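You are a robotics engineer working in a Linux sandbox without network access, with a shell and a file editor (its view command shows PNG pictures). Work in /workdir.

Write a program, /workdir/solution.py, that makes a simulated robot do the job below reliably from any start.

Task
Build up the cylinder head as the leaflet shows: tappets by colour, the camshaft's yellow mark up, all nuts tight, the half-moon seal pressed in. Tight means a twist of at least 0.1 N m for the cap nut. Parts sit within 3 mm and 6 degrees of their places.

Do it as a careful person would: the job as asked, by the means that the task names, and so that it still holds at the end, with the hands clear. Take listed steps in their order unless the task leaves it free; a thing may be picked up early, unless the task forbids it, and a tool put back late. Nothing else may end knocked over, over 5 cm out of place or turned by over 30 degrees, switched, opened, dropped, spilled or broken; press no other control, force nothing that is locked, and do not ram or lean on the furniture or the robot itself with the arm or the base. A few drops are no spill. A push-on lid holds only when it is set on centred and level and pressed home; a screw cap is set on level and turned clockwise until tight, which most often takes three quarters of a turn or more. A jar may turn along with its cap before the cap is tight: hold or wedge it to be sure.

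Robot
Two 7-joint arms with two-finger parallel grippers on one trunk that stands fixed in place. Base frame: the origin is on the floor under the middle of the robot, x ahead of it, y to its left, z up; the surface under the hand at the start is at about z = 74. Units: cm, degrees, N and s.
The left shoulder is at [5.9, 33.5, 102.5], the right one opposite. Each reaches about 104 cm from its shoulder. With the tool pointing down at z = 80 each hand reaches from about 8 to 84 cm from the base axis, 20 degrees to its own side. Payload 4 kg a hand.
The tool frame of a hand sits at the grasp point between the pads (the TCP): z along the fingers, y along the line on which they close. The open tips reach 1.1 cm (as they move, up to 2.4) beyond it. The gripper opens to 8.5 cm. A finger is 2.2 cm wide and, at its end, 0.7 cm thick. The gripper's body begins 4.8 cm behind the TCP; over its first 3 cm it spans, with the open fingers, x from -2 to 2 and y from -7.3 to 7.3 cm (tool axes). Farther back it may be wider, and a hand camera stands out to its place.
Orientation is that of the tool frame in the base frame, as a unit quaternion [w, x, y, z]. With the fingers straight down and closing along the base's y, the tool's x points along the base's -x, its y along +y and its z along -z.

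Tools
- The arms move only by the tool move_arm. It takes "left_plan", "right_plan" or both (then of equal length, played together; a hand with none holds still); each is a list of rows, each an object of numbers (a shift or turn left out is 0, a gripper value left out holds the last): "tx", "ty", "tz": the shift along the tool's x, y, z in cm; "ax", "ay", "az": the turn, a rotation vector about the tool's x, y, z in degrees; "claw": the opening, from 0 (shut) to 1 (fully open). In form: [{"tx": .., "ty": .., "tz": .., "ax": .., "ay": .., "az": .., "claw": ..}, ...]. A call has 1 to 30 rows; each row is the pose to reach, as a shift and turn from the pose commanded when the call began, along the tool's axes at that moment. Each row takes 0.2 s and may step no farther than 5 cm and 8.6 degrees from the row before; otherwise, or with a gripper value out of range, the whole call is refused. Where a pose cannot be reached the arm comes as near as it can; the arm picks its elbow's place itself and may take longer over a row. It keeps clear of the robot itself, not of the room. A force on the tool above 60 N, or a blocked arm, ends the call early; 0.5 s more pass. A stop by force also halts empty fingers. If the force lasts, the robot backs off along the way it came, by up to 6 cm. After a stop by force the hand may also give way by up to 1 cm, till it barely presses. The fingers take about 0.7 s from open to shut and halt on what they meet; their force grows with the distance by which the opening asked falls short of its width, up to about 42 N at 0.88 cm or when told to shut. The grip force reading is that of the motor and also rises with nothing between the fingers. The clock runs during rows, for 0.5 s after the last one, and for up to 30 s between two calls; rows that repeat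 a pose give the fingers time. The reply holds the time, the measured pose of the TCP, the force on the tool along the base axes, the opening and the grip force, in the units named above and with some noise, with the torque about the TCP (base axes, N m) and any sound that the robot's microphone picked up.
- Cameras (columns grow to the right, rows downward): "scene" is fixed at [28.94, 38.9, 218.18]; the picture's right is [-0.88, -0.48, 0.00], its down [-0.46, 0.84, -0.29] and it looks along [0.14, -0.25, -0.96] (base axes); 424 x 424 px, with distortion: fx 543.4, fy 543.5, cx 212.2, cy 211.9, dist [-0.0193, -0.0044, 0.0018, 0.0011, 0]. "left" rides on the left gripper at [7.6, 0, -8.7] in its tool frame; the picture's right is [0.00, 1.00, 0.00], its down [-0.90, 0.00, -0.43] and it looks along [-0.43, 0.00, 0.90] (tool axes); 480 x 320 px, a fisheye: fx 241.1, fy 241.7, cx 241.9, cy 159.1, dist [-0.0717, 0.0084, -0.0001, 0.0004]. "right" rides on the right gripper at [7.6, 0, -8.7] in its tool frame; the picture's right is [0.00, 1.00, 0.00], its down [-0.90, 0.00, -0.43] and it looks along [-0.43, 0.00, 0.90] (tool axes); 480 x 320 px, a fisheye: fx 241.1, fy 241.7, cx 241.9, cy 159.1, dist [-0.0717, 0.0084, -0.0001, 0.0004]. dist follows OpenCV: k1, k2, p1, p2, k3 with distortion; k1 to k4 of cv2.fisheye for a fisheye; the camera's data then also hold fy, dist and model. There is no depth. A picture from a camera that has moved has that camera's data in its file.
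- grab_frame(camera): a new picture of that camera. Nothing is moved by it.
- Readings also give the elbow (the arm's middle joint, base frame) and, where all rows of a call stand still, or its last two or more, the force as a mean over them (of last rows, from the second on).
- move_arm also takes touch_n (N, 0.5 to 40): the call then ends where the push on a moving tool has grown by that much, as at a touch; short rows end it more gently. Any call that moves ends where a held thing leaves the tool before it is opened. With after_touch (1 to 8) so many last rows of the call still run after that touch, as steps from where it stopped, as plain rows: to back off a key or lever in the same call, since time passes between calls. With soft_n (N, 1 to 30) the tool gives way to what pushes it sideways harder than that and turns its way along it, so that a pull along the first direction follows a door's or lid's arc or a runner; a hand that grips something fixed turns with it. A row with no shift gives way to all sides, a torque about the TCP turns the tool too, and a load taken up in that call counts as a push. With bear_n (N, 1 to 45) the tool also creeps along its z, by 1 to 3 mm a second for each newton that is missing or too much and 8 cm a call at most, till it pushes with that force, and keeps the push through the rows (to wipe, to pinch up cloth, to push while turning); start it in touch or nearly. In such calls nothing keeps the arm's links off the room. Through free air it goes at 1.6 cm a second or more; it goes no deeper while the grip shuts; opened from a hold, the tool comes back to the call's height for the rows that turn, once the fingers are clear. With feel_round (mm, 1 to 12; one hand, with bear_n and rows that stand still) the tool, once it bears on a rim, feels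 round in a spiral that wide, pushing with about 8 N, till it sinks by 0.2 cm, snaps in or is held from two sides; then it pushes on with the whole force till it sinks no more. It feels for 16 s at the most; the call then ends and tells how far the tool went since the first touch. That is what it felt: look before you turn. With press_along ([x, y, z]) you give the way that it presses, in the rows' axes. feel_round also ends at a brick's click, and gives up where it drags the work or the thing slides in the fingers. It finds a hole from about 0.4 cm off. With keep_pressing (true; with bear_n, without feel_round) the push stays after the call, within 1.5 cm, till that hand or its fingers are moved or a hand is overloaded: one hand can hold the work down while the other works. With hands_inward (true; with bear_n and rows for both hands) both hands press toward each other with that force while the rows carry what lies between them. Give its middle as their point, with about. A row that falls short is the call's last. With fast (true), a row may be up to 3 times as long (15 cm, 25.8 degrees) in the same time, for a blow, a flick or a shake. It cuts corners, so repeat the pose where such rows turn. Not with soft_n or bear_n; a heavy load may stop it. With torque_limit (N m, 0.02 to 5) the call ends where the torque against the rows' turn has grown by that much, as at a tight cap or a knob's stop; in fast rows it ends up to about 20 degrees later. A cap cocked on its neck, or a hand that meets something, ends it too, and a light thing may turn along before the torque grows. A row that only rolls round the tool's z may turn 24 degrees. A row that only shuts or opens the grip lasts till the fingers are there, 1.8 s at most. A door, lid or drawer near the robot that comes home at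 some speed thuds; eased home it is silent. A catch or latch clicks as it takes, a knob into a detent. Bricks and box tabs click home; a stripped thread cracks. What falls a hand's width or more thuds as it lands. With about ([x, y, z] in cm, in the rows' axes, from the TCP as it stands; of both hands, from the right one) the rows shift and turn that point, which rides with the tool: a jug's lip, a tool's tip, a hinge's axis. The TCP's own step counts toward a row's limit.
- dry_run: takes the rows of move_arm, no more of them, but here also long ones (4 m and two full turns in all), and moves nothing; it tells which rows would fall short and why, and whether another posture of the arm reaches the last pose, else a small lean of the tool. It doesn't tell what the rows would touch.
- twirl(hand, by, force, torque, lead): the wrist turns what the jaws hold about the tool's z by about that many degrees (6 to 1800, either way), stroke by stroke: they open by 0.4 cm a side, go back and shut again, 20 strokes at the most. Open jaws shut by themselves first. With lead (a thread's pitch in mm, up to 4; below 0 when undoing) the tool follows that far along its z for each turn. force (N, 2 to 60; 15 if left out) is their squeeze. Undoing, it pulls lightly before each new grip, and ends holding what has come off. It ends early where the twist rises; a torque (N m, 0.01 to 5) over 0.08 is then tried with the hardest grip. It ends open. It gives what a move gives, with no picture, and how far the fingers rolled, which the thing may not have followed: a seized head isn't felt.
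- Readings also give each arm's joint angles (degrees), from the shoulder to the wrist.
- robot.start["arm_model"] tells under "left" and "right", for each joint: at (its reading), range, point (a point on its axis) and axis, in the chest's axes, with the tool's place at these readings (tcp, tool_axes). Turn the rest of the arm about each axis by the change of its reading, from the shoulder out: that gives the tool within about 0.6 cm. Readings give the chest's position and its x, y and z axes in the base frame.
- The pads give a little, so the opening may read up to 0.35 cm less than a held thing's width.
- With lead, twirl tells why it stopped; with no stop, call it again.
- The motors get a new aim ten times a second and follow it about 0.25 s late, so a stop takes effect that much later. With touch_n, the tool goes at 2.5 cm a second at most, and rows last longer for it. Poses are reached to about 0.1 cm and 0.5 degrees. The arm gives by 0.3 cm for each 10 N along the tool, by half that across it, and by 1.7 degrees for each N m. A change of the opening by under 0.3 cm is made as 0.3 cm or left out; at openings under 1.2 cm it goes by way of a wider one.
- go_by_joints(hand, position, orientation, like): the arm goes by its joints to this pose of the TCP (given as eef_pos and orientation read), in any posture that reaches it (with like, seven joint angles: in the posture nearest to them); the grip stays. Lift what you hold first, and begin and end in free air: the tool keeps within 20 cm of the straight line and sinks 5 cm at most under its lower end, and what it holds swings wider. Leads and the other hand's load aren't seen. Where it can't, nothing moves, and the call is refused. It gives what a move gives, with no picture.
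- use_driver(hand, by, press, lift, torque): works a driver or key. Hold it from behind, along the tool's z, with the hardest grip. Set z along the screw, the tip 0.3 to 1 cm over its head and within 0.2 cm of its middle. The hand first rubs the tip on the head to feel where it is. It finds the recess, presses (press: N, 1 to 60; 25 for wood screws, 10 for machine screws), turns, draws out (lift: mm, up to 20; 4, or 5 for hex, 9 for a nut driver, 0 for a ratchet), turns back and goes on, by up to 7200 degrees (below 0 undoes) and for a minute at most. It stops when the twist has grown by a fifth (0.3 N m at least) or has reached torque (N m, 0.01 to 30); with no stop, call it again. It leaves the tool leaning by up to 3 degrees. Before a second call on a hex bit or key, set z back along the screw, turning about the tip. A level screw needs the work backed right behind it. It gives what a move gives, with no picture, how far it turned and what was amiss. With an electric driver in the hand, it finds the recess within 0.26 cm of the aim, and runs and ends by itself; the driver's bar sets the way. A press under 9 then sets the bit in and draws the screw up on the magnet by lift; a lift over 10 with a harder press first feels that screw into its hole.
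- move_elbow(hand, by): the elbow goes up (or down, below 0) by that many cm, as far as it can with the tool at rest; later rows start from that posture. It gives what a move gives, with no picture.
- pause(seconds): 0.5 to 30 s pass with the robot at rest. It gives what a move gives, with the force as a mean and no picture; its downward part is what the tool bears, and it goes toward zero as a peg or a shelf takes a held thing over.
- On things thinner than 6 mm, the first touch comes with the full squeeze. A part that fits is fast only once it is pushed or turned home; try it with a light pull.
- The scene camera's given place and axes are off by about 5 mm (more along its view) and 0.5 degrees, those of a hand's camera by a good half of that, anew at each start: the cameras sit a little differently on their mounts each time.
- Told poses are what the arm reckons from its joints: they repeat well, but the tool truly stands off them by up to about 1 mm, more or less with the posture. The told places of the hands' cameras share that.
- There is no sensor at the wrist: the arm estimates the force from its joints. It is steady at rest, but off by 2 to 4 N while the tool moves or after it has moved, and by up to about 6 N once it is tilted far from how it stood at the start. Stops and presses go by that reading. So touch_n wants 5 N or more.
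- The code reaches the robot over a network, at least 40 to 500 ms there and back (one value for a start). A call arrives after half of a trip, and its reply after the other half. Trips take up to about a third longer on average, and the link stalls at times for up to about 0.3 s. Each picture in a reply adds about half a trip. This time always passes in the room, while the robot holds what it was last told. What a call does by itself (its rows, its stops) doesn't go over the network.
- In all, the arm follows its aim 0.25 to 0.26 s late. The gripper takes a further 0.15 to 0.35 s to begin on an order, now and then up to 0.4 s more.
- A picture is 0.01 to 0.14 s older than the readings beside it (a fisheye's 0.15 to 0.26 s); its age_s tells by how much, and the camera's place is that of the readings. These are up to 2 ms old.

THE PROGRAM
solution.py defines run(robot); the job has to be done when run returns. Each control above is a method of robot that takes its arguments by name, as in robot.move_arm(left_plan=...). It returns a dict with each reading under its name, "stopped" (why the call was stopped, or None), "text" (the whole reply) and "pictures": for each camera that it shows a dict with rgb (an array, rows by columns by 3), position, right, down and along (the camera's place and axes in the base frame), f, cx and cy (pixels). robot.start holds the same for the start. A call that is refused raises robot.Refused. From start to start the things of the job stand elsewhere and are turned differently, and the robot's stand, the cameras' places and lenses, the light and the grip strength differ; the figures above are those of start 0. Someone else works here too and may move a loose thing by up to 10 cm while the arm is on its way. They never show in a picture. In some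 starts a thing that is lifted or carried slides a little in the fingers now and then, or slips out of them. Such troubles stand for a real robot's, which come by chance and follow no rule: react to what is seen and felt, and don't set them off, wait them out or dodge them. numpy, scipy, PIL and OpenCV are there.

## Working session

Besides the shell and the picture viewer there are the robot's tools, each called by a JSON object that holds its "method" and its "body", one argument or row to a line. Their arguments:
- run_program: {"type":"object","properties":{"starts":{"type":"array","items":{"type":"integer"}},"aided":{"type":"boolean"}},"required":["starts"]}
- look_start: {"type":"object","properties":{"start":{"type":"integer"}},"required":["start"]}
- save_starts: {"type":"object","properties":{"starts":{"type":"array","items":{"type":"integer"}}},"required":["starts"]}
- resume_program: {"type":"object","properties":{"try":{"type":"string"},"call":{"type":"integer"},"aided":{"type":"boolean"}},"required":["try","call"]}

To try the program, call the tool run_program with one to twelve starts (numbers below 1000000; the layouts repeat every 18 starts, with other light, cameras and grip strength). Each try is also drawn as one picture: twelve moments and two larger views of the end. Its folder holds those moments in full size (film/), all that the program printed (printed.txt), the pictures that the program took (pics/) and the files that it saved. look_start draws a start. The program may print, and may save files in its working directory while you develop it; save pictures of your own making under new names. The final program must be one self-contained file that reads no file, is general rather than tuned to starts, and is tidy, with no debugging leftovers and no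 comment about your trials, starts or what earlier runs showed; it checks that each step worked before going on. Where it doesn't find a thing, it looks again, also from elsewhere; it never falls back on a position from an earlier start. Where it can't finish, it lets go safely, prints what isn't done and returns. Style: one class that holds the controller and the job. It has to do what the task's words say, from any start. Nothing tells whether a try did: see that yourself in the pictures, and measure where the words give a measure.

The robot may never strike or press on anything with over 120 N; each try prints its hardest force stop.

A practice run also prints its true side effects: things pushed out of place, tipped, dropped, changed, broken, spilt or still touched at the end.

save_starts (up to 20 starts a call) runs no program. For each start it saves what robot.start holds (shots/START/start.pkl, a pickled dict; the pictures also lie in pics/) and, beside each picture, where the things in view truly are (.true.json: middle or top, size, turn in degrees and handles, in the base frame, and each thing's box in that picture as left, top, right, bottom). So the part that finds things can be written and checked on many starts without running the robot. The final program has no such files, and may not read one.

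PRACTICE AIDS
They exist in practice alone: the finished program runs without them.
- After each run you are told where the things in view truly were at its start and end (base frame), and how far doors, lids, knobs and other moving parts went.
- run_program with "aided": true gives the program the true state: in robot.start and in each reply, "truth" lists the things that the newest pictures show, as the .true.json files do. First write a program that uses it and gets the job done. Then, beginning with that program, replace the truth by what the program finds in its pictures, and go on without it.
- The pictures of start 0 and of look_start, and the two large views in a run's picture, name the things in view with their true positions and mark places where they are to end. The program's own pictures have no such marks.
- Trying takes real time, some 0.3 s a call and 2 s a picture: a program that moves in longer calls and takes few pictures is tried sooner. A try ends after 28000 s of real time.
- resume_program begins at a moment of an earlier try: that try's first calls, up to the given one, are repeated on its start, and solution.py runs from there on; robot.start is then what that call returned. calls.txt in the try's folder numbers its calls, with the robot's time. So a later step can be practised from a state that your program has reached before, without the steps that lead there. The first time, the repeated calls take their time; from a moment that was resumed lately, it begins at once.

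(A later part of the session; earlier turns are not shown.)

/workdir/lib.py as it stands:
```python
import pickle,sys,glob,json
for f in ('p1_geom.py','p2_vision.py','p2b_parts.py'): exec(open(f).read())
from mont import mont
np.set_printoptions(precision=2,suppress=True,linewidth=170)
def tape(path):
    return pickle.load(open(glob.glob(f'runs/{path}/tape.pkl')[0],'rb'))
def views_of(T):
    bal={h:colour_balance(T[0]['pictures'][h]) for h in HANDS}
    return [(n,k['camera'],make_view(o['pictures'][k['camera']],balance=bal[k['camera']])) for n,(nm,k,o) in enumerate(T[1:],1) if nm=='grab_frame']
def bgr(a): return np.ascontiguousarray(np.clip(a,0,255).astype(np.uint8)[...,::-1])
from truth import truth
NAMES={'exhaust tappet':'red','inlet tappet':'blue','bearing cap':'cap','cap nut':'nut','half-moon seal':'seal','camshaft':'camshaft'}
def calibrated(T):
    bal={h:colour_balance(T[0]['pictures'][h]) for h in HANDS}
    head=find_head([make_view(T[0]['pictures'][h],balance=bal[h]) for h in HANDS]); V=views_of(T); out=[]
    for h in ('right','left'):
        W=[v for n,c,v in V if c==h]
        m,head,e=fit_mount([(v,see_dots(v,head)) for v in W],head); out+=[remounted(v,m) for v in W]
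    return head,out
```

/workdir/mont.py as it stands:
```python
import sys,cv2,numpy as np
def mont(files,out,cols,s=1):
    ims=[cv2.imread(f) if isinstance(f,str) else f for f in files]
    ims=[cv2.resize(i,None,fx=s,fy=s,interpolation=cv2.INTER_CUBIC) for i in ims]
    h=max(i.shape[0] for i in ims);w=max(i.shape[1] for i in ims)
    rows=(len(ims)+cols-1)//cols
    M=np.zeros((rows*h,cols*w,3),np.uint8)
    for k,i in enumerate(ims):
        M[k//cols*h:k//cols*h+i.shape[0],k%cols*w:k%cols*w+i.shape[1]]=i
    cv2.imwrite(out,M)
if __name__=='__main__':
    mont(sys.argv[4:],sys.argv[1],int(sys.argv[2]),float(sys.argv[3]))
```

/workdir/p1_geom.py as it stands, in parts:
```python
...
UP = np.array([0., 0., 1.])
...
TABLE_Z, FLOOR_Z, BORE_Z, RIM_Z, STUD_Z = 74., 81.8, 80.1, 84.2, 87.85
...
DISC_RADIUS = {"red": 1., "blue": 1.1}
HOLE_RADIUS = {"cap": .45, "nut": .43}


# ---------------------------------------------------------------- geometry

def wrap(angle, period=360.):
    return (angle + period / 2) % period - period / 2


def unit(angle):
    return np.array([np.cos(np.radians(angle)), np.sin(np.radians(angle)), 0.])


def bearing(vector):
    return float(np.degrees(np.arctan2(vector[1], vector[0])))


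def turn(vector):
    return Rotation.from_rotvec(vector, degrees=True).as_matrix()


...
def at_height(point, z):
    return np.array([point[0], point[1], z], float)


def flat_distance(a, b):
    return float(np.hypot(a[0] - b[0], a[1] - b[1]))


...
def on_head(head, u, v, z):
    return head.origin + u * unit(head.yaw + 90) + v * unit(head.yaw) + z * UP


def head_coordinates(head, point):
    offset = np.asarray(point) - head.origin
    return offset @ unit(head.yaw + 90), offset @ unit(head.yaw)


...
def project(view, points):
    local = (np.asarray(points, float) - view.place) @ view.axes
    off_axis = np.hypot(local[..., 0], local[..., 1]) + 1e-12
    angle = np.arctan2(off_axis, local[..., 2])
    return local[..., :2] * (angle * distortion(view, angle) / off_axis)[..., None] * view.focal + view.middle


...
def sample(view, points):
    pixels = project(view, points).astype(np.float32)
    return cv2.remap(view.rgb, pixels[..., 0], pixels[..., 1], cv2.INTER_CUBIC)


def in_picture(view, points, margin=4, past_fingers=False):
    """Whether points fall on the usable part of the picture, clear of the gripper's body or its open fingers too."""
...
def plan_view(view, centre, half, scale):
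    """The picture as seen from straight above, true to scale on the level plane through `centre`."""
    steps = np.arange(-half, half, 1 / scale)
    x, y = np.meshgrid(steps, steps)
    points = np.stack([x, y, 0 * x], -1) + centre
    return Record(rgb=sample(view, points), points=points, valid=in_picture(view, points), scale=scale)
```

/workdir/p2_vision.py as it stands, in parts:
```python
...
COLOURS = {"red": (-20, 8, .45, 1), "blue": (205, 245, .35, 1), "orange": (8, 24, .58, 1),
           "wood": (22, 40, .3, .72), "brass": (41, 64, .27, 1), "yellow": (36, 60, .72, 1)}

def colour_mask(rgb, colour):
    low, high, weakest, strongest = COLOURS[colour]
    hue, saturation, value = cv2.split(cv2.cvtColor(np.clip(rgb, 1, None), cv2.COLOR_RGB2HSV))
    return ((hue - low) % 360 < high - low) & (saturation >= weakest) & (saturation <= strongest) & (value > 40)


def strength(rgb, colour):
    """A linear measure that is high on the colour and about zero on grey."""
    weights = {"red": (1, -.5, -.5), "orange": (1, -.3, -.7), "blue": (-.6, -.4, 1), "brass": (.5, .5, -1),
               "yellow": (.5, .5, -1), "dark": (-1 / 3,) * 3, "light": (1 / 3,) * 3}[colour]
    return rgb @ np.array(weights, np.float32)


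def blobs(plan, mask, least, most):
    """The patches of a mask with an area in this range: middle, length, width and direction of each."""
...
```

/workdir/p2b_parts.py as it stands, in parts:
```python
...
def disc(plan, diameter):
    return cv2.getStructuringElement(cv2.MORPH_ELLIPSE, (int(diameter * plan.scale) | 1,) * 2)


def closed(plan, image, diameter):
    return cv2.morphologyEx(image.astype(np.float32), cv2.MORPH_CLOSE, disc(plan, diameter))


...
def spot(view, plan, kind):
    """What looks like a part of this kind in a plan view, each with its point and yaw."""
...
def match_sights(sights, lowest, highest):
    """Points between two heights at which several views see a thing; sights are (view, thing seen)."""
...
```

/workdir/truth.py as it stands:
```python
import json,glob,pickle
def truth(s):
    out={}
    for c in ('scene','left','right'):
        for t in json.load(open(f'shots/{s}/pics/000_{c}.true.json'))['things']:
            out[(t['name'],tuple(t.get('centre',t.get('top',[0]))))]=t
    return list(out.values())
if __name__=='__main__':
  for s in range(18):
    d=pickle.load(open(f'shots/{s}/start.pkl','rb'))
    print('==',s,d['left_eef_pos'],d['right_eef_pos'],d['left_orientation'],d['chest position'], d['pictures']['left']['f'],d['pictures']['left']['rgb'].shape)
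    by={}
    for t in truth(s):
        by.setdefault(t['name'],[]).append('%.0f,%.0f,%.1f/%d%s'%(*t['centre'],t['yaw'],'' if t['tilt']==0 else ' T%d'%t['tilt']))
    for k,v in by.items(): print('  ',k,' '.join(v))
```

```bash
cd /workdir && cat > a13.py <<'EOF'
exec(open('lib.py').read())
for s in (2,8,11,12):
    head,V=calibrated(tape(f'008_start{s}')); tr=truth(s)
    c=[t for t in tr if t['name']=='camshaft'][0]; a=unit(c['yaw']); a=a*np.sign(a[1])
    m=np.array(c['centre'])+15.5*a+UP*2.4
    def peak(v,P,r):
        p=plan_view(v,P,r,10); st=strength(p.rgb,'yellow'); k=st>.7*st.max()
        h,sa,va=cv2.split(cv2.cvtColor(np.clip(p.rgb,1,None),cv2.COLOR_RGB2HSV)); return np.median(h[k]),np.median(sa[k])*100,np.median(va[k]),st.max()
    R=np.array([peak(v,m,1.5) for v in V if in_picture(v,m,10,True)]); print(s,'mark',len(R),np.percentile(R,[10,50,90],axis=0).round().astype(int).T.tolist())
    R=np.array([peak(v,np.array(t['centre']),1.2) for v in V for t in tr if t['name']=='cap nut' and in_picture(v,np.array(t['centre']),10,True)]); R=R[R[:,3]>20]; print(s,'nut',len(R),np.percentile(R,[2,50,98],axis=0).round().astype(int).T.tolist())
    w=on_head(head,2.2,-16+2.2,75); R=np.array([peak(v,w,.5) for v in V if in_picture(v,w,10,True)]); R=R[R[:,3]>15]; print(s,'wood',len(R),np.percentile(R,[2,50,98],axis=0).round().astype(int).T.tolist())
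EOF
python3 a13.py
```

```text
2 mark 9 [[46, 47, 48], [52, 64, 66], [195, 215, 253], [112, 144, 153]]
2 nut 65 [[39, 47, 50], [23, 33, 48], [95, 162, 214], [36, 56, 71]]
2 wood 12 [[31, 32, 33], [34, 38, 46], [72, 141, 157], [26, 45, 49]]
8 mark 8 [[48, 51, 54], [48, 57, 61], [213, 231, 244], [103, 142, 146]]
8 nut 51 [[45, 51, 56], [25, 34, 44], [111, 147, 188], [37, 54, 69]]
8 wood 13 [[32, 33, 34], [35, 40, 47], [82, 129, 145], [32, 43, 48]]
11 mark 7 [[42, 43, 44], [51, 54, 62], [161, 185, 204], [91, 98, 113]]
11 nut 66 [[45, 47, 52], [28, 39, 44], [81, 133, 176], [33, 52, 66]]
11 wood 14 [[32, 34, 34], [37, 39, 45], [118, 150, 174], [43, 49, 60]]
12 mark 8 [[43, 44, 47], [54, 59, 62], [188, 203, 242], [111, 118, 135]]
12 nut 55 [[44, 47, 51], [22, 35, 44], [107, 164, 204], [35, 58, 77]]
12 wood 12 [[33, 34, 34], [35, 38, 44], [151, 195, 232], [55, 62, 68]]
```

```bash
cd /workdir && python3 - <<'EOF'
s=open('p2_vision.py').read()
s=s.replace('''"wood": (22, 40, .3, .72), "brass": (41, 64, .27, 1), "yellow": (36, 60, .72, 1)}''','''"wood": (22, 38, .25, .65), "brass": (39, 66, .22, 1), "yellow": (38, 60, .46, 1)}''')
open('p2_vision.py','w').write(s)
s=open('p1_geom.py').read()
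s=s.replace('''HOLE_RADIUS = {"cap": .45, "nut": .43}
''','''HOLE_RADIUS = {"cap": .45, "nut": .43}
SHAFT_RADIUS, FLANGE_RADIUS = 1.1, 2.4
SHAFT_TIP, SHAFT_MARK, SHAFT_SEAT_U = -18.2, 13.3, 4.4
SHAFT_BARE = np.r_[-17.6, -17, -14.6:-11.5:.75, -9.3, -8.3, -5.8:-2.7:.75, -.6, 0, .6, 4.4, 8.5:11.6:.75]
''')
open('p1_geom.py','w').write(s)
EOF
cat > p2c_shaft.py <<'EOF'


# ---------------------------------------------------------------- the camshaft

def shaft_axes(shaft):
    """Along the shaft toward its flange, level across it, and upward."""
    across = unit(shaft.yaw + 90)
    along = turn(-shaft.pitch * across) @ unit(shaft.yaw)
    return along, across, np.cross(along, across)


def shaft_outline(view, shaft, shifts):
    """How plainly both edges of the bare shaft show, for each station and each shift across the line of sight."""
    along = shaft_axes(shaft)[0]
    stations = shaft.point + SHAFT_BARE[:, None] * along
    normal = np.cross(along, shaft.point - view.place)
    normal /= np.linalg.norm(normal)
    offsets = np.arange(shifts[0] - 1.9, shifts[-1] + 1.9, .05)
    strip = np.log(np.clip(sample(view, stations[:, None] + offsets[:, None] * normal), 0, None) + 20)
    edges = np.linalg.norm(gaussian_filter1d(strip, 1.5, axis=1, order=1), axis=2)
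    edges = edges / (edges + .06) * in_picture(view, stations)[:, None]
    left, right, far_left, far_right = (np.array([np.interp(shifts + d, offsets, row) for row in edges])
                                        for d in (-SHAFT_RADIUS, SHAFT_RADIUS, -1.6, 1.6))
    return np.sqrt(left * right) - .25 * (far_left + far_right), normal


def fit_shaft(views, shaft, reach=1.):
    """Moves the shaft's axis onto its outline in the views. Its place along the axis stays."""
    shifts = np.arange(-reach, reach + .01, .025)
    share = (SHAFT_BARE - SHAFT_TIP) / (SHAFT_MARK - SHAFT_TIP)
    at_tip, at_flange = np.indices((len(shifts),) * 2)
    picks = np.rint(at_tip[..., None] * (1 - share) + at_flange[..., None] * share).astype(int)
    along, across, upward = shaft_axes(shaft)
    planes, moves, scores = [[0, .03]], [[0, 0]], []
    for view in views:
        outline, normal = shaft_outline(view, shaft, shifts)
        lines = gaussian_filter(outline[np.arange(len(share)), picks].mean(2), 1.5)
        best = np.unravel_index(lines.argmax(), lines.shape)
        weight = max(lines[best], 1e-3) / .3
        planes.append([weight * normal @ across, weight * normal @ upward])
        moves.append(weight * shifts[list(best)])
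        scores.append(lines[best])
    sideways, rise = np.linalg.lstsq(np.array(planes), np.array(moves), rcond=None)[0]
    tip, flange = shaft.point + np.outer([SHAFT_TIP, SHAFT_MARK], along) + np.outer(sideways, across) + np.outer(rise, upward)
    line = (flange - tip) / (SHAFT_MARK - SHAFT_TIP)
    return Record(**{**vars(shaft), "point": tip - SHAFT_TIP * line, "yaw": bearing(line),
                     "pitch": np.degrees(np.arcsin(line[2])), "score": float(np.mean(scores))})


def fit_mark(views, shaft):
    """The roll of the yellow mark about the shaft's axis and its shift along it, or None if it isn't seen."""
    along, across, upward = shaft_axes(shaft)
    bar = [(u, w, FLANGE_RADIUS) for u in np.linspace(-.5, .5, 7) for w in np.linspace(-.35, .35, 5)]
    bar += [(-.55, w, r) for r in np.linspace(1.3, 2.2, 3) for w in np.linspace(-.35, .35, 5)]
    bar = np.array(bar) @ [along, across, upward]
    roll, shift = 0., 0.
    for rolls, shifts in ((np.arange(-180, 180, 6), np.arange(-1.5, 1.6, .25)), (np.arange(-9, 9.1, .5), np.arange(-.4, .41, .025))):
        rolled = np.array([bar @ turn((roll + r) * along).T for r in rolls])
        points = shaft.point + rolled[:, None] + (SHAFT_MARK + shift + shifts)[:, None, None] * along
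        points = points.reshape(-1, len(bar), 3)
        yellow = 0
        for view in views:
            rgb = sample(view, points)
            yellow = yellow + (np.clip(strength(rgb, "yellow") / np.maximum(rgb[..., 0], 60) - .2, 0, 1) * in_picture(view, points)).mean(1)
        yellow = gaussian_filter(yellow.reshape(len(rolls), len(shifts)), 1.)
        i, j = np.unravel_index(yellow.argmax(), yellow.shape)
        roll, shift = roll + rolls[i], shift + shifts[j]
    return Record(roll=roll, shift=shift, score=yellow[i, j] / len(views)) if yellow[i, j] > .08 else None


def shaft_from_mark(views, mark):
    """The camshaft's rough pose from its yellow mark, by trying each direction for it."""
    flange = at_height(mark, max(mark[2] - 2, TABLE_Z + 2.3))
    pitch = 2. if flange[2] < TABLE_Z + 2.8 else 0.
    views = sorted((v for v in views if in_picture(v, mark, 10, True)), key=lambda v: np.linalg.norm(v.place - mark))[:6]
    best = None
    for yaw in np.arange(0, 360, 1.5):
        shaft = Record(kind="camshaft", yaw=yaw, pitch=pitch, roll=0., point=flange)
        shaft.point = flange - SHAFT_MARK * shaft_axes(shaft)[0]
        scores = sorted(shaft_outline(view, shaft, np.arange(-.6, .61, .1))[0].mean(0).max() for view in views)
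        shaft.score = float(np.mean(scores[-3:]))
        if best is None or shaft.score > best.score:
            best = shaft
    return best
EOF
sed -i "s/'p2b_parts.py')/'p2b_parts.py','p2c_shaft.py')/" lib.py
cat > a14.py <<'EOF'
exec(open('lib.py').read())
import time
def show(tag,sh,head,c):
    print(tag,'uv',np.round(head_coordinates(head,sh.point),2),'z %.2f yaw %.2f pitch %.2f score %.2f'%(sh.point[2],wrap(sh.yaw-head.yaw-90),sh.pitch,sh.score),'centre-true',sh.point-2.2*unit(sh.yaw)-c['centre'],'yaw',round(wrap(sh.yaw-c['yaw'],180),1))
for path,s in (('009_start2',2),('008_start2',2),('008_start8',8),('008_start11',11),('008_start12',12)):
    head,V=calibrated(tape(path)); c=[t for t in truth(s) if t['name']=='camshaft'][0]; t0=time.time()
    S=[]
    for v in V: S+=[(v,b) for b in spot(v,plan_view(v,at_height(v.place,76.2),38,7),'mark')]
    F=match_sights(S,73.5,81); print('==',path,len(S),[(f.votes,f.point.round(1).tolist()) for f in F])
    C=[shaft_from_mark(V,f.point) for f in F]; print([round(x.score,2) for x in C],time.time()-t0)
    sh=max(C,key=lambda x:x.score); show('rough',sh,head,c)
    W=sorted([v for v in V if in_picture(v,sh.point+np.outer([-17,13],unit(sh.yaw)),5,True).all()],key=lambda v:np.linalg.norm(v.place-sh.point))
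    print(len(W),[np.round(v.place-sh.point).tolist() for v in W][:8])
    if not W: continue
    for it in range(2):
        sh=fit_shaft(W,sh,(1,.5)[it]); m=fit_mark(W,sh); sh.point=sh.point+m.shift*shaft_axes(sh)[0]; show('fit',sh,head,c); print(m)
EOF
python3 a14.py
```

```text
== 009_start2 74 [(19, [49.0, 15.7, 79.3]), (15, [43.3, -22.4, 74.4]), (14, [60.8, -29.4, 74.6]), (13, [48.2, -20.6, 74.3]), (9, [49.1, -36.5, 74.7])]
[0.39, 0.31, 0.16, 0.21, 0.2] 6.396692752838135
rough uv [  4.34 -16.01] z 77.32 yaw 0.23 pitch 0.00 score 0.39 centre-true [-0.11 -0.1  -0.08] yaw 0.5
12 [[17.0, -2.0, 25.0], [18.0, -1.0, 24.0], [17.0, -7.0, 24.0], [17.0, -7.0, 25.0], [14.0, -9.0, 27.0], [17.0, -13.0, 25.0], [11.0, -15.0, 27.0], [12.0, -7.0, 31.0]]
fit uv [  4.69 -16.2 ] z 77.00 yaw 0.54 pitch -0.86 score 0.39 centre-true [-0.24  0.27 -0.4 ] yaw 0.8
namespace(roll=np.float64(2.0), shift=np.float64(0.3500000000000002), score=np.float32(0.2753094))
fit uv [  4.61 -16.17] z 77.02 yaw 0.42 pitch -0.34 score 0.39 centre-true [-0.23  0.2  -0.38] yaw 0.7
namespace(roll=np.float64(2.5), shift=np.float64(-0.07499999999999973), score=np.float32(0.27804875))
== 008_start2 53 [(10, [61.0, -30.0, 74.0]), (8, [49.0, 15.5, 79.5]), (7, [43.2, -22.7, 73.9]), (6, [48.2, -20.8, 74.0]), (6, [49.1, -37.0, 74.1]), (6, [50.5, -45.4, 74.1]), (2, [58.4, -21.9, 74.0])]
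[0.18, 0.42, 0.31, 0.22, 0.17, 0.16, 0.19] 8.201517105102539
rough uv [  4.29 -15.96] z 77.51 yaw -0.08 pitch 0.00 score 0.42 centre-true [-0.1  -0.3   0.11] yaw 0.5
6 [[11.0, -15.0, 27.0], [12.0, -6.0, 30.0], [3.0, 3.0, 38.0], [1.0, -13.0, 39.0], [8.0, 20.0, 38.0], [2.0, -30.0, 39.0]]
fit uv [  4.19 -15.89] z 77.85 yaw -0.26 pitch 1.30 score 0.43 centre-true [-0.05 -0.4   0.45] yaw 0.3
namespace(roll=np.float64(2.5), shift=np.float64(-0.09999999999999953), score=np.float32(0.20819224))
fit uv [  4.21 -15.91] z 77.81 yaw -0.37 pitch 1.26 score 0.42 centre-true [-0.07 -0.37  0.41] yaw 0.2
namespace(roll=np.float64(2.5), shift=np.float64(0.025000000000000355), score=np.float32(0.21226124))
== 008_start8 50 [(10, [57.1, -13.0, 73.7]), (8, [36.8, 27.8, 79.2]), (7, [49.7, -12.0, 74.4]), (6, [48.1, -8.1, 74.2]), (3, [67.9, -2.9, 73.6]), (3, [79.2, -20.4, 73.6]), (2, [56.2, -5.6, 73.8])]
[0.21, 0.43, 0.2, 0.22, 0.23, 0.13, 0.18] 8.035335779190063
rough uv [  4.32 -16.14] z 77.24 yaw -0.12 pitch 0.00 score 0.43 centre-true [-0.16  0.06 -0.16] yaw -1.0
4 [[15.0, -1.0, 31.0], [2.0, 4.0, 39.0], [6.0, -11.0, 39.0], [2.0, 21.0, 39.0]]
fit uv [  4.22 -16.02] z 77.63 yaw 0.24 pitch 1.59 score 0.42 centre-true [-0.01 -0.01  0.23] yaw -0.6
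namespace(roll=np.float64(4.0), shift=np.float64(-0.09999999999999953), score=np.float32(0.18583277))
fit uv [  4.25 -16.03] z 77.58 yaw 0.27 pitch 1.52 score 0.41 centre-true [-0.02  0.01  0.18] yaw -0.6
namespace(roll=np.float64(4.5), shift=np.float64(0.025000000000000355), score=np.float32(0.1896904))
== 008_start11 65 [(10, [61.3, -43.1, 74.0]), (10, [37.9, -8.2, 78.3]), (8, [50.7, -40.5, 74.2]), (9, [50.2, -48.5, 74.4]), (8, [45.3, -53.4, 74.4]), (4, [64.9, -37.3, 74.0]), (3, [57.3, -38.1, 73.7]), (2, [50.6, -40.4, 75.8])]
[0.16, 0.4, 0.28, 0.22, 0.17, 0.24, 0.17, 0.27] 11.413741111755371
rough uv [ -6.81 -21.32] z 75.84 yaw 9.94 pitch 2.00 score 0.40 centre-true [-0.56 -0.1  -0.06] yaw 0.5
4 [[23.0, 6.0, 28.0], [22.0, 2.0, 29.0], [18.0, 16.0, 28.0], [11.0, 13.0, 40.0]]
fit uv [ -6.61 -20.7 ] z 76.13 yaw 9.29 pitch 1.45 score 0.40 centre-true [0.06 0.   0.23] yaw -0.2
namespace(roll=np.float64(-14.0), shift=np.float64(0.1000000000000002), score=np.float32(0.17596579))
fit uv [ -6.6  -20.66] z 76.21 yaw 9.77 pitch 1.08 score 0.40 centre-true [0.11 0.   0.31] yaw 0.3
namespace(roll=np.float64(-12.0), shift=np.float64(3.3306690738754696e-16), score=np.float32(0.17427051))
== 008_start12 37 [(10, [43.7, -27.0, 74.1]), (6, [26.2, 23.0, 78.3]), (6, [41.0, -21.4, 74.0]), (5, [24.7, -22.0, 74.6]), (3, [52.0, -18.8, 74.1]), (2, [41.0, -18.0, 74.9]), (2, [46.7, -19.0, 73.9])]
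[0.16, 0.44, 0.18, 0.28, 0.18, 0.19, 0.17] 7.662031888961792
rough uv [  5.87 -22.88] z 75.84 yaw 1.77 pitch 2.00 score 0.44 centre-true [-0.46 -0.12 -0.06] yaw -1.0
4 [[22.0, -10.0, 28.0], [20.0, -16.0, 28.0], [9.0, -15.0, 40.0], [14.0, 18.0, 40.0]]
fit uv [  5.45 -22.12] z 76.50 yaw 1.97 pitch 2.44 score 0.38 centre-true [ 0.27 -0.61  0.6 ] yaw -0.8
namespace(roll=np.float64(-1.5), shift=np.float64(-0.4249999999999998), score=np.float32(0.15972684))
fit uv [  5.42 -22.15] z 76.50 yaw 1.54 pitch 2.93 score 0.35 centre-true [ 0.22 -0.63  0.6 ] yaw -1.2
namespace(roll=np.float64(-1.5), shift=np.float64(-0.02499999999999969), score=np.float32(0.15147229))
```

```bash
cd /workdir && cat > p2d_bench.py <<'EOF'


# ---------------------------------------------------------------- the bench

def box(point, yaw, length, width, lean=0.):
    """An obstacle, given by the middle of its top face. With lean, its top stands off across its length."""
    return Record(point=np.array(point, float), yaw=yaw, half=np.array([length, width]) / 2, lean=lean)


def clearance(points, boxes):
    """The least distance to the boxes for each set of points; below zero where one lies inside."""
    least = np.full(points.shape[:-2], np.inf)
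    for b in boxes:
        offset = points - b.point
        across = offset @ unit(b.yaw + 90) - b.lean * (points[..., 2] - TABLE_Z)
        excess = np.stack([np.abs(offset @ unit(b.yaw)) - b.half[0], np.abs(across) - b.half[1], offset[..., 2]], -1)
        distance = np.linalg.norm(np.maximum(excess, 0), axis=-1) + np.minimum(excess.max(-1), 0)
        least = np.minimum(least, distance.min(-1))
    return least


def map_bench(views):
    """Which cells of the bench top show bare mat, wood and white paper."""
    plans = [plan_view(view, np.array([60., 0., TABLE_Z]), 75, 2) for view in views]
    points = plans[0].points
    seen = np.array([in_picture(view, points, 8, True) & (np.linalg.norm(points - view.place, axis=2) < 58) for view in views])
    light = np.array([strength(plan.rgb, "light") for plan in plans])
    level = np.percentile(light[seen], 30)
    grey = np.array([np.ptp(plan.rgb, axis=2) for plan in plans]) < .2 * light + 5
    wood = np.array([colour_mask(plan.rgb, "wood") for plan in plans])

    def share(mask):
        return (mask & seen).sum(0) / np.maximum(seen.sum(0), 1)

    mat = share(grey & (light < 1.55 * level))
    return Record(points=points, scale=2, valid=seen.any(0), mat=mat > .3,
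                  wood=(share(wood) > .2) & (mat < .5), paper=(share(light > 1.8 * level) > .5) & (mat < .3))


def wooden_holders(bench):
    """The tray, the camshaft's rest and the seal's stand."""
    found = []
    for blob in blobs(bench, closed(bench, bench.wood, 3) > .5, 6, 400):
        (x, y), (length, width), yaw = cv2.minAreaRect(blob.points[:, :2].astype(np.float32))
        found.append(box((x, y, 78.5 if max(length, width) > 2.5 * min(length, width) + 2 else 76.2), yaw, length, width))
    return found


def leaflet(bench, head):
    """The leaflet's stand, from the longest straight edge at which paper begins behind the head."""
    u, v = np.meshgrid(np.arange(-45, 45, .5), np.arange(10, 36, .25), indexing="ij")
    points = on_head(head, u[..., None], v[..., None], TABLE_Z)
    cells = ((points - bench.points[0, 0]) * bench.scale).astype(np.float32)
    paper = cv2.morphologyEx(closed(bench, bench.paper, 2), cv2.MORPH_OPEN, disc(bench, 2.5))
    paper = cv2.remap(paper, cells[..., 0], cells[..., 1], cv2.INTER_LINEAR) > .5
    edge = points[np.arange(len(u)), paper.argmax(1)][paper.any(1)]
    best = edge[:0]
    for a, b in zip(edge, edge[25:]):
        near = edge[np.abs((edge - a) @ unit(bearing(b - a) + 90)) < .7]
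        best = near if len(near) > len(best) else best
    if len(best) < 30:
        return []
    yaw = bearing(best[0] - best[-1])
    return [box(at_height((best[0] + best[-1]) / 2 + 9.5 * unit(yaw + 90), 101), yaw, flat_distance(best[0], best[-1]) + 2, 20, .3)]
EOF
sed -i "s/'p2c_shaft.py')/'p2c_shaft.py','p2d_bench.py')/" lib.py
cat >> lib.py <<'EOF'
def draw_bench(B,boxes,extra=()):
    im=np.zeros(B.mat.shape+(3,),np.uint8); im[B.valid]=(60,0,0); im[B.mat]=(90,90,90); im[B.wood]=(0,120,220); im[B.paper]=(255,255,255)
    im=cv2.resize(im,None,fx=2,fy=2,interpolation=cv2.INTER_NEAREST)
    for b in boxes:
        c=[b.point+i*b.half[0]*unit(b.yaw)+j*b.half[1]*unit(b.yaw+90) for i,j in((1,1),(1,-1),(-1,-1),(-1,1))]
        cv2.polylines(im,[np.rint((np.array(c)-B.points[0,0])[:,:2]*4+.5).astype(np.int32)],True,(0,255,0))
    for p in extra: cv2.circle(im,tuple(np.rint((p-B.points[0,0])[:2]*4).astype(int).tolist()),4,(0,0,255),-1)
    return im[:,80:520]
EOF
cat > a15.py <<'EOF'
exec(open('lib.py').read())
ims=[];ims2=[]
for s in (2,8,11,12):
    head,V=calibrated(tape(f'008_start{s}')); B=map_bench(V); bx=wooden_holders(B)+leaflet(B,head)
    for b in bx: print(s,np.round(head_coordinates(head,b.point),1),b.point[2],round(wrap(b.yaw-head.yaw)),b.half*2)
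    ims.append(draw_bench(B,bx+[box(head.origin,head.yaw,12.8,32)]))
    L=bx[-1]; side=L.point+L.half[0]*unit(L.yaw)*(1 if s in (2,8) else -1)
    v=min([v for v in V if in_picture(v,at_height(side,85),20)],key=lambda v:-abs((v.place-L.point)@unit(L.yaw)))
    im=bgr(v.rgb)
    for i in (-1,1):
        P=np.array([at_height(L.point+i*(L.half[0]-1)*unit(L.yaw)+(-9.5+L.lean*(z-74))*unit(L.yaw+90),z) for z in np.arange(74,102,3)])
        for q in project(v,P): cv2.circle(im,tuple(np.rint(q).astype(int).tolist()),2,(0,0,255),-1)
    ims2.append(im[:,20:460])
mont(ims,'v/m1.png',4,1); mont(ims2,'v/m2.png',4,1)
cv2.imwrite('v/m.png',np.vstack([cv2.imread('v/m1.png'),cv2.imread('v/m2.png')]))
EOF
python3 a15.py
```

```text
2 [-41.2  -3.3] 76.2 97 [5. 6.]
2 [  0.  -16.5] 78.5 90 [22.27  7.07]
2 [33.2  0.2] 76.2 90 [18.41 12.98]
2 [-7.7 31.3] 101.0 -82 [43.4 20. ]
8 [-41.5  -2.7] 76.2 -5 [5.64 5.21]
8 [ -0.1 -16.4] 78.5 2 [ 7.06 22.56]
8 [33.3 -0. ] 76.2 0 [12.92 18.75]
8 [-1.  26.4] 101.0 -102 [43.92 20.  ]
11 [-41.2  -2.9] 76.2 86 [4.5  5.86]
11 [ -0.2 -17.5] 76.2 98 [23. 11.]
11 [33.3 -0.2] 76.2 90 [18.97 12.89]
11 [65.3 23. ] 76.2 80 [5.38 2.06]
11 [-11.7  30.1] 101.0 -105 [43.9 20. ]
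12 [-41.6  -2.8] 76.2 95 [4.5 6. ]
12 [  0. -18.] 76.2 90 [22.5  10.16]
12 [33.1  0. ] 76.2 90 [18.37 12.84]
12 [ 2.5 34.2] 101.0 -91 [43.51 20.  ]
```

View /workdir/v/m.png

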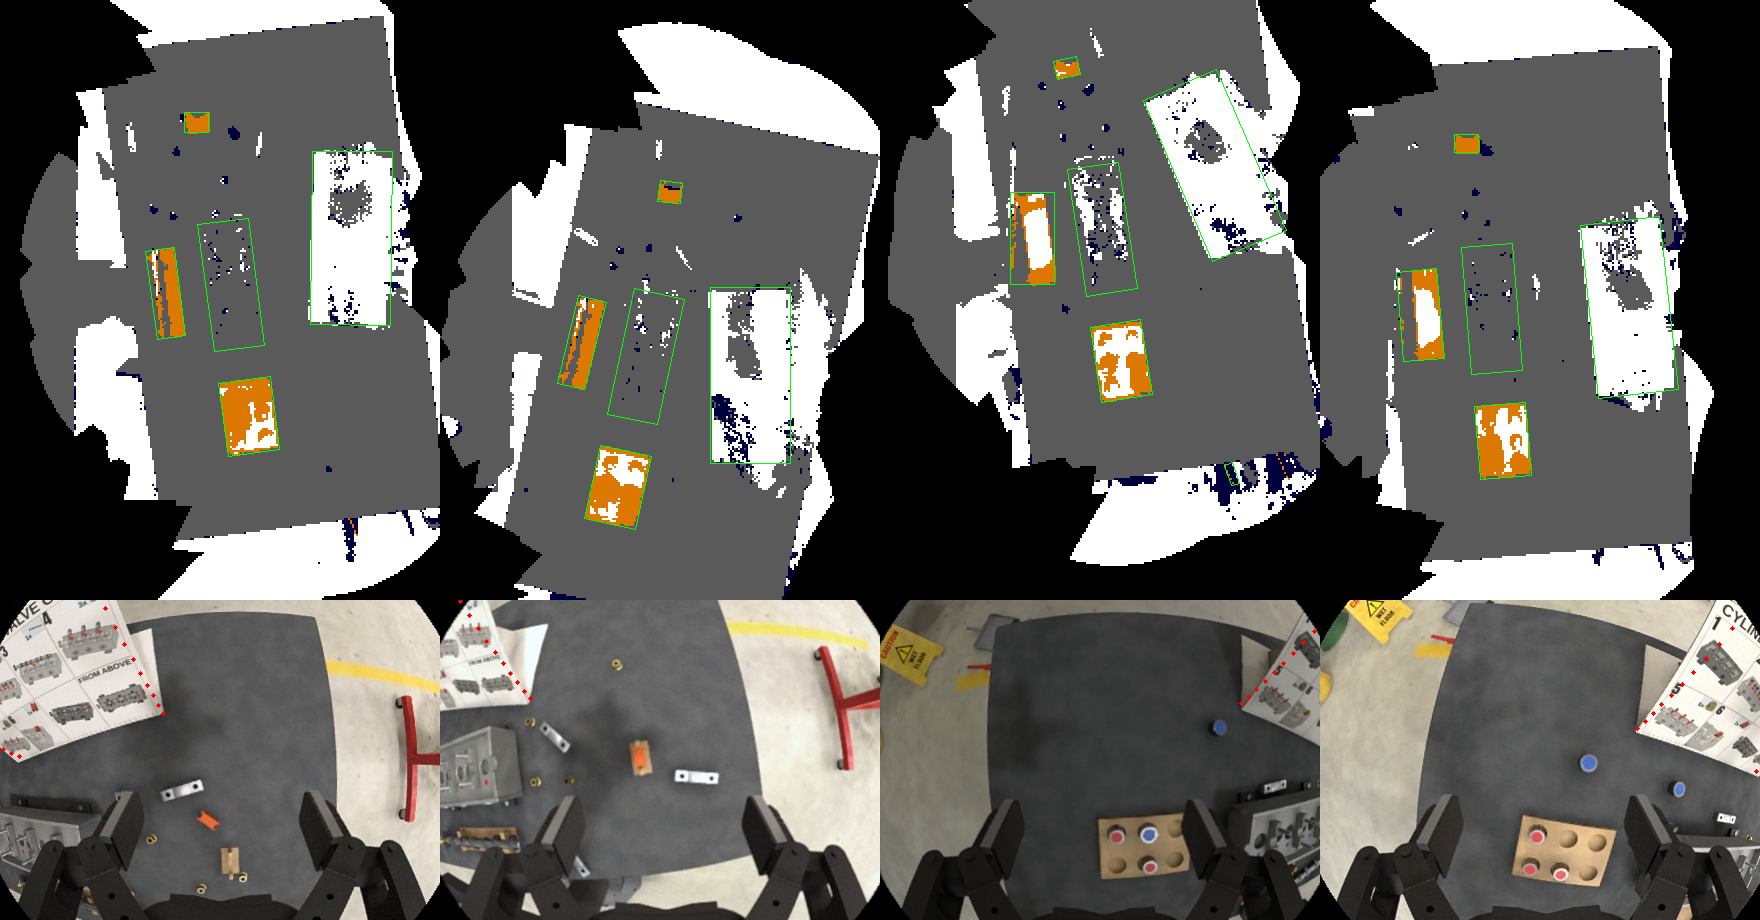

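```bash
cd /workdir && python3 - <<'EOF'
s=open('p2d_bench.py').read()
s=s.replace('''    wood = np.array([colour_mask(plan.rgb, "wood") for plan in plans])
''','''    wood = np.array([colour_mask(sample(view, points + 1.5 * UP), "wood") for view in views])
''').replace("wood=(share(wood) > .2) & (mat < .5)","wood=share(wood) > .5").replace("closed(bench, bench.wood, 3) > .5, 6, 400","closed(bench, bench.wood, 3.5) > .5, 4, 400")
s=s.replace("78.5 if max(length, width) > 2.5 * min(length, width) + 2 else 76.2","78.5 if max(length, width) > 2 * min(length, width) + 4 else 76.2")
open('p2d_bench.py','w').write(s)
s=open('a15.py').read()
s=s.replace("    for i in (-1,1):\n","    for i,ln,col in [(i,l,c) for i in (-1,1) for l,c in ((.36,(0,0,255)),(.47,(0,255,0)),(.58,(255,0,0)))]:\n").replace("L.lean*(z","ln*(z").replace("2,(0,0,255),-1)\n    ims2","1,col,-1)\n    ims2")
s=s.replace("ims2.append(im[:,20:460])","q=project(v,at_height(side-4*unit(L.yaw+90),86)); x0=int(np.clip(q[0]-110,0,260)); ims2.append(cv2.resize(im[:160,x0:x0+220],None,fx=2,fy=2,interpolation=cv2.INTER_CUBIC))")
s=s.replace("cv2.imwrite('v/m.png',np.vstack([cv2.imread('v/m1.png'),cv2.imread('v/m2.png')]))","")
open('a15.py','w').write(s)
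EOF
python3 a15.py
```

```text
2 [-40.   -3.2] 76.2 97 [4.5 5.5]
2 [  0.2 -15.8] 78.5 91 [21.31  6.84]
2 [32.3  0.2] 76.2 90 [17.86 12.59]
2 [-7.7 31.3] 101.0 -82 [43.4 20. ]
8 [-40.   -2.6] 76.2 -6 [5.52 4.13]
8 [ -0.  -15.9] 78.5 0 [ 6.78 21.8 ]
8 [32.3 -0.1] 76.2 0 [12.47 18.38]
8 [-1.  26.4] 101.0 -102 [43.92 20.  ]
11 [-39.8  -2.7] 76.2 91 [4.71 5.58]
11 [ -0.  -17.8] 76.2 91 [21.86 10.26]
11 [32.3 -0.2] 76.2 90 [17.97 12.53]
11 [64.1 35.9] 76.2 72 [6.93 1.57]
11 [-11.7  30.1] 101.0 -105 [43.9 20. ]
12 [-40.2  -2.8] 76.2 88 [4.09 6.08]
12 [ -0.  -17.2] 76.2 90 [21.67  9.32]
12 [32.3 -0. ] 76.2 90 [17.61 12.36]
12 [64.4 35.7] 76.2 81 [4.12 1.58]
12 [ 2.5 34.2] 101.0 -91 [43.51 20.  ]
```

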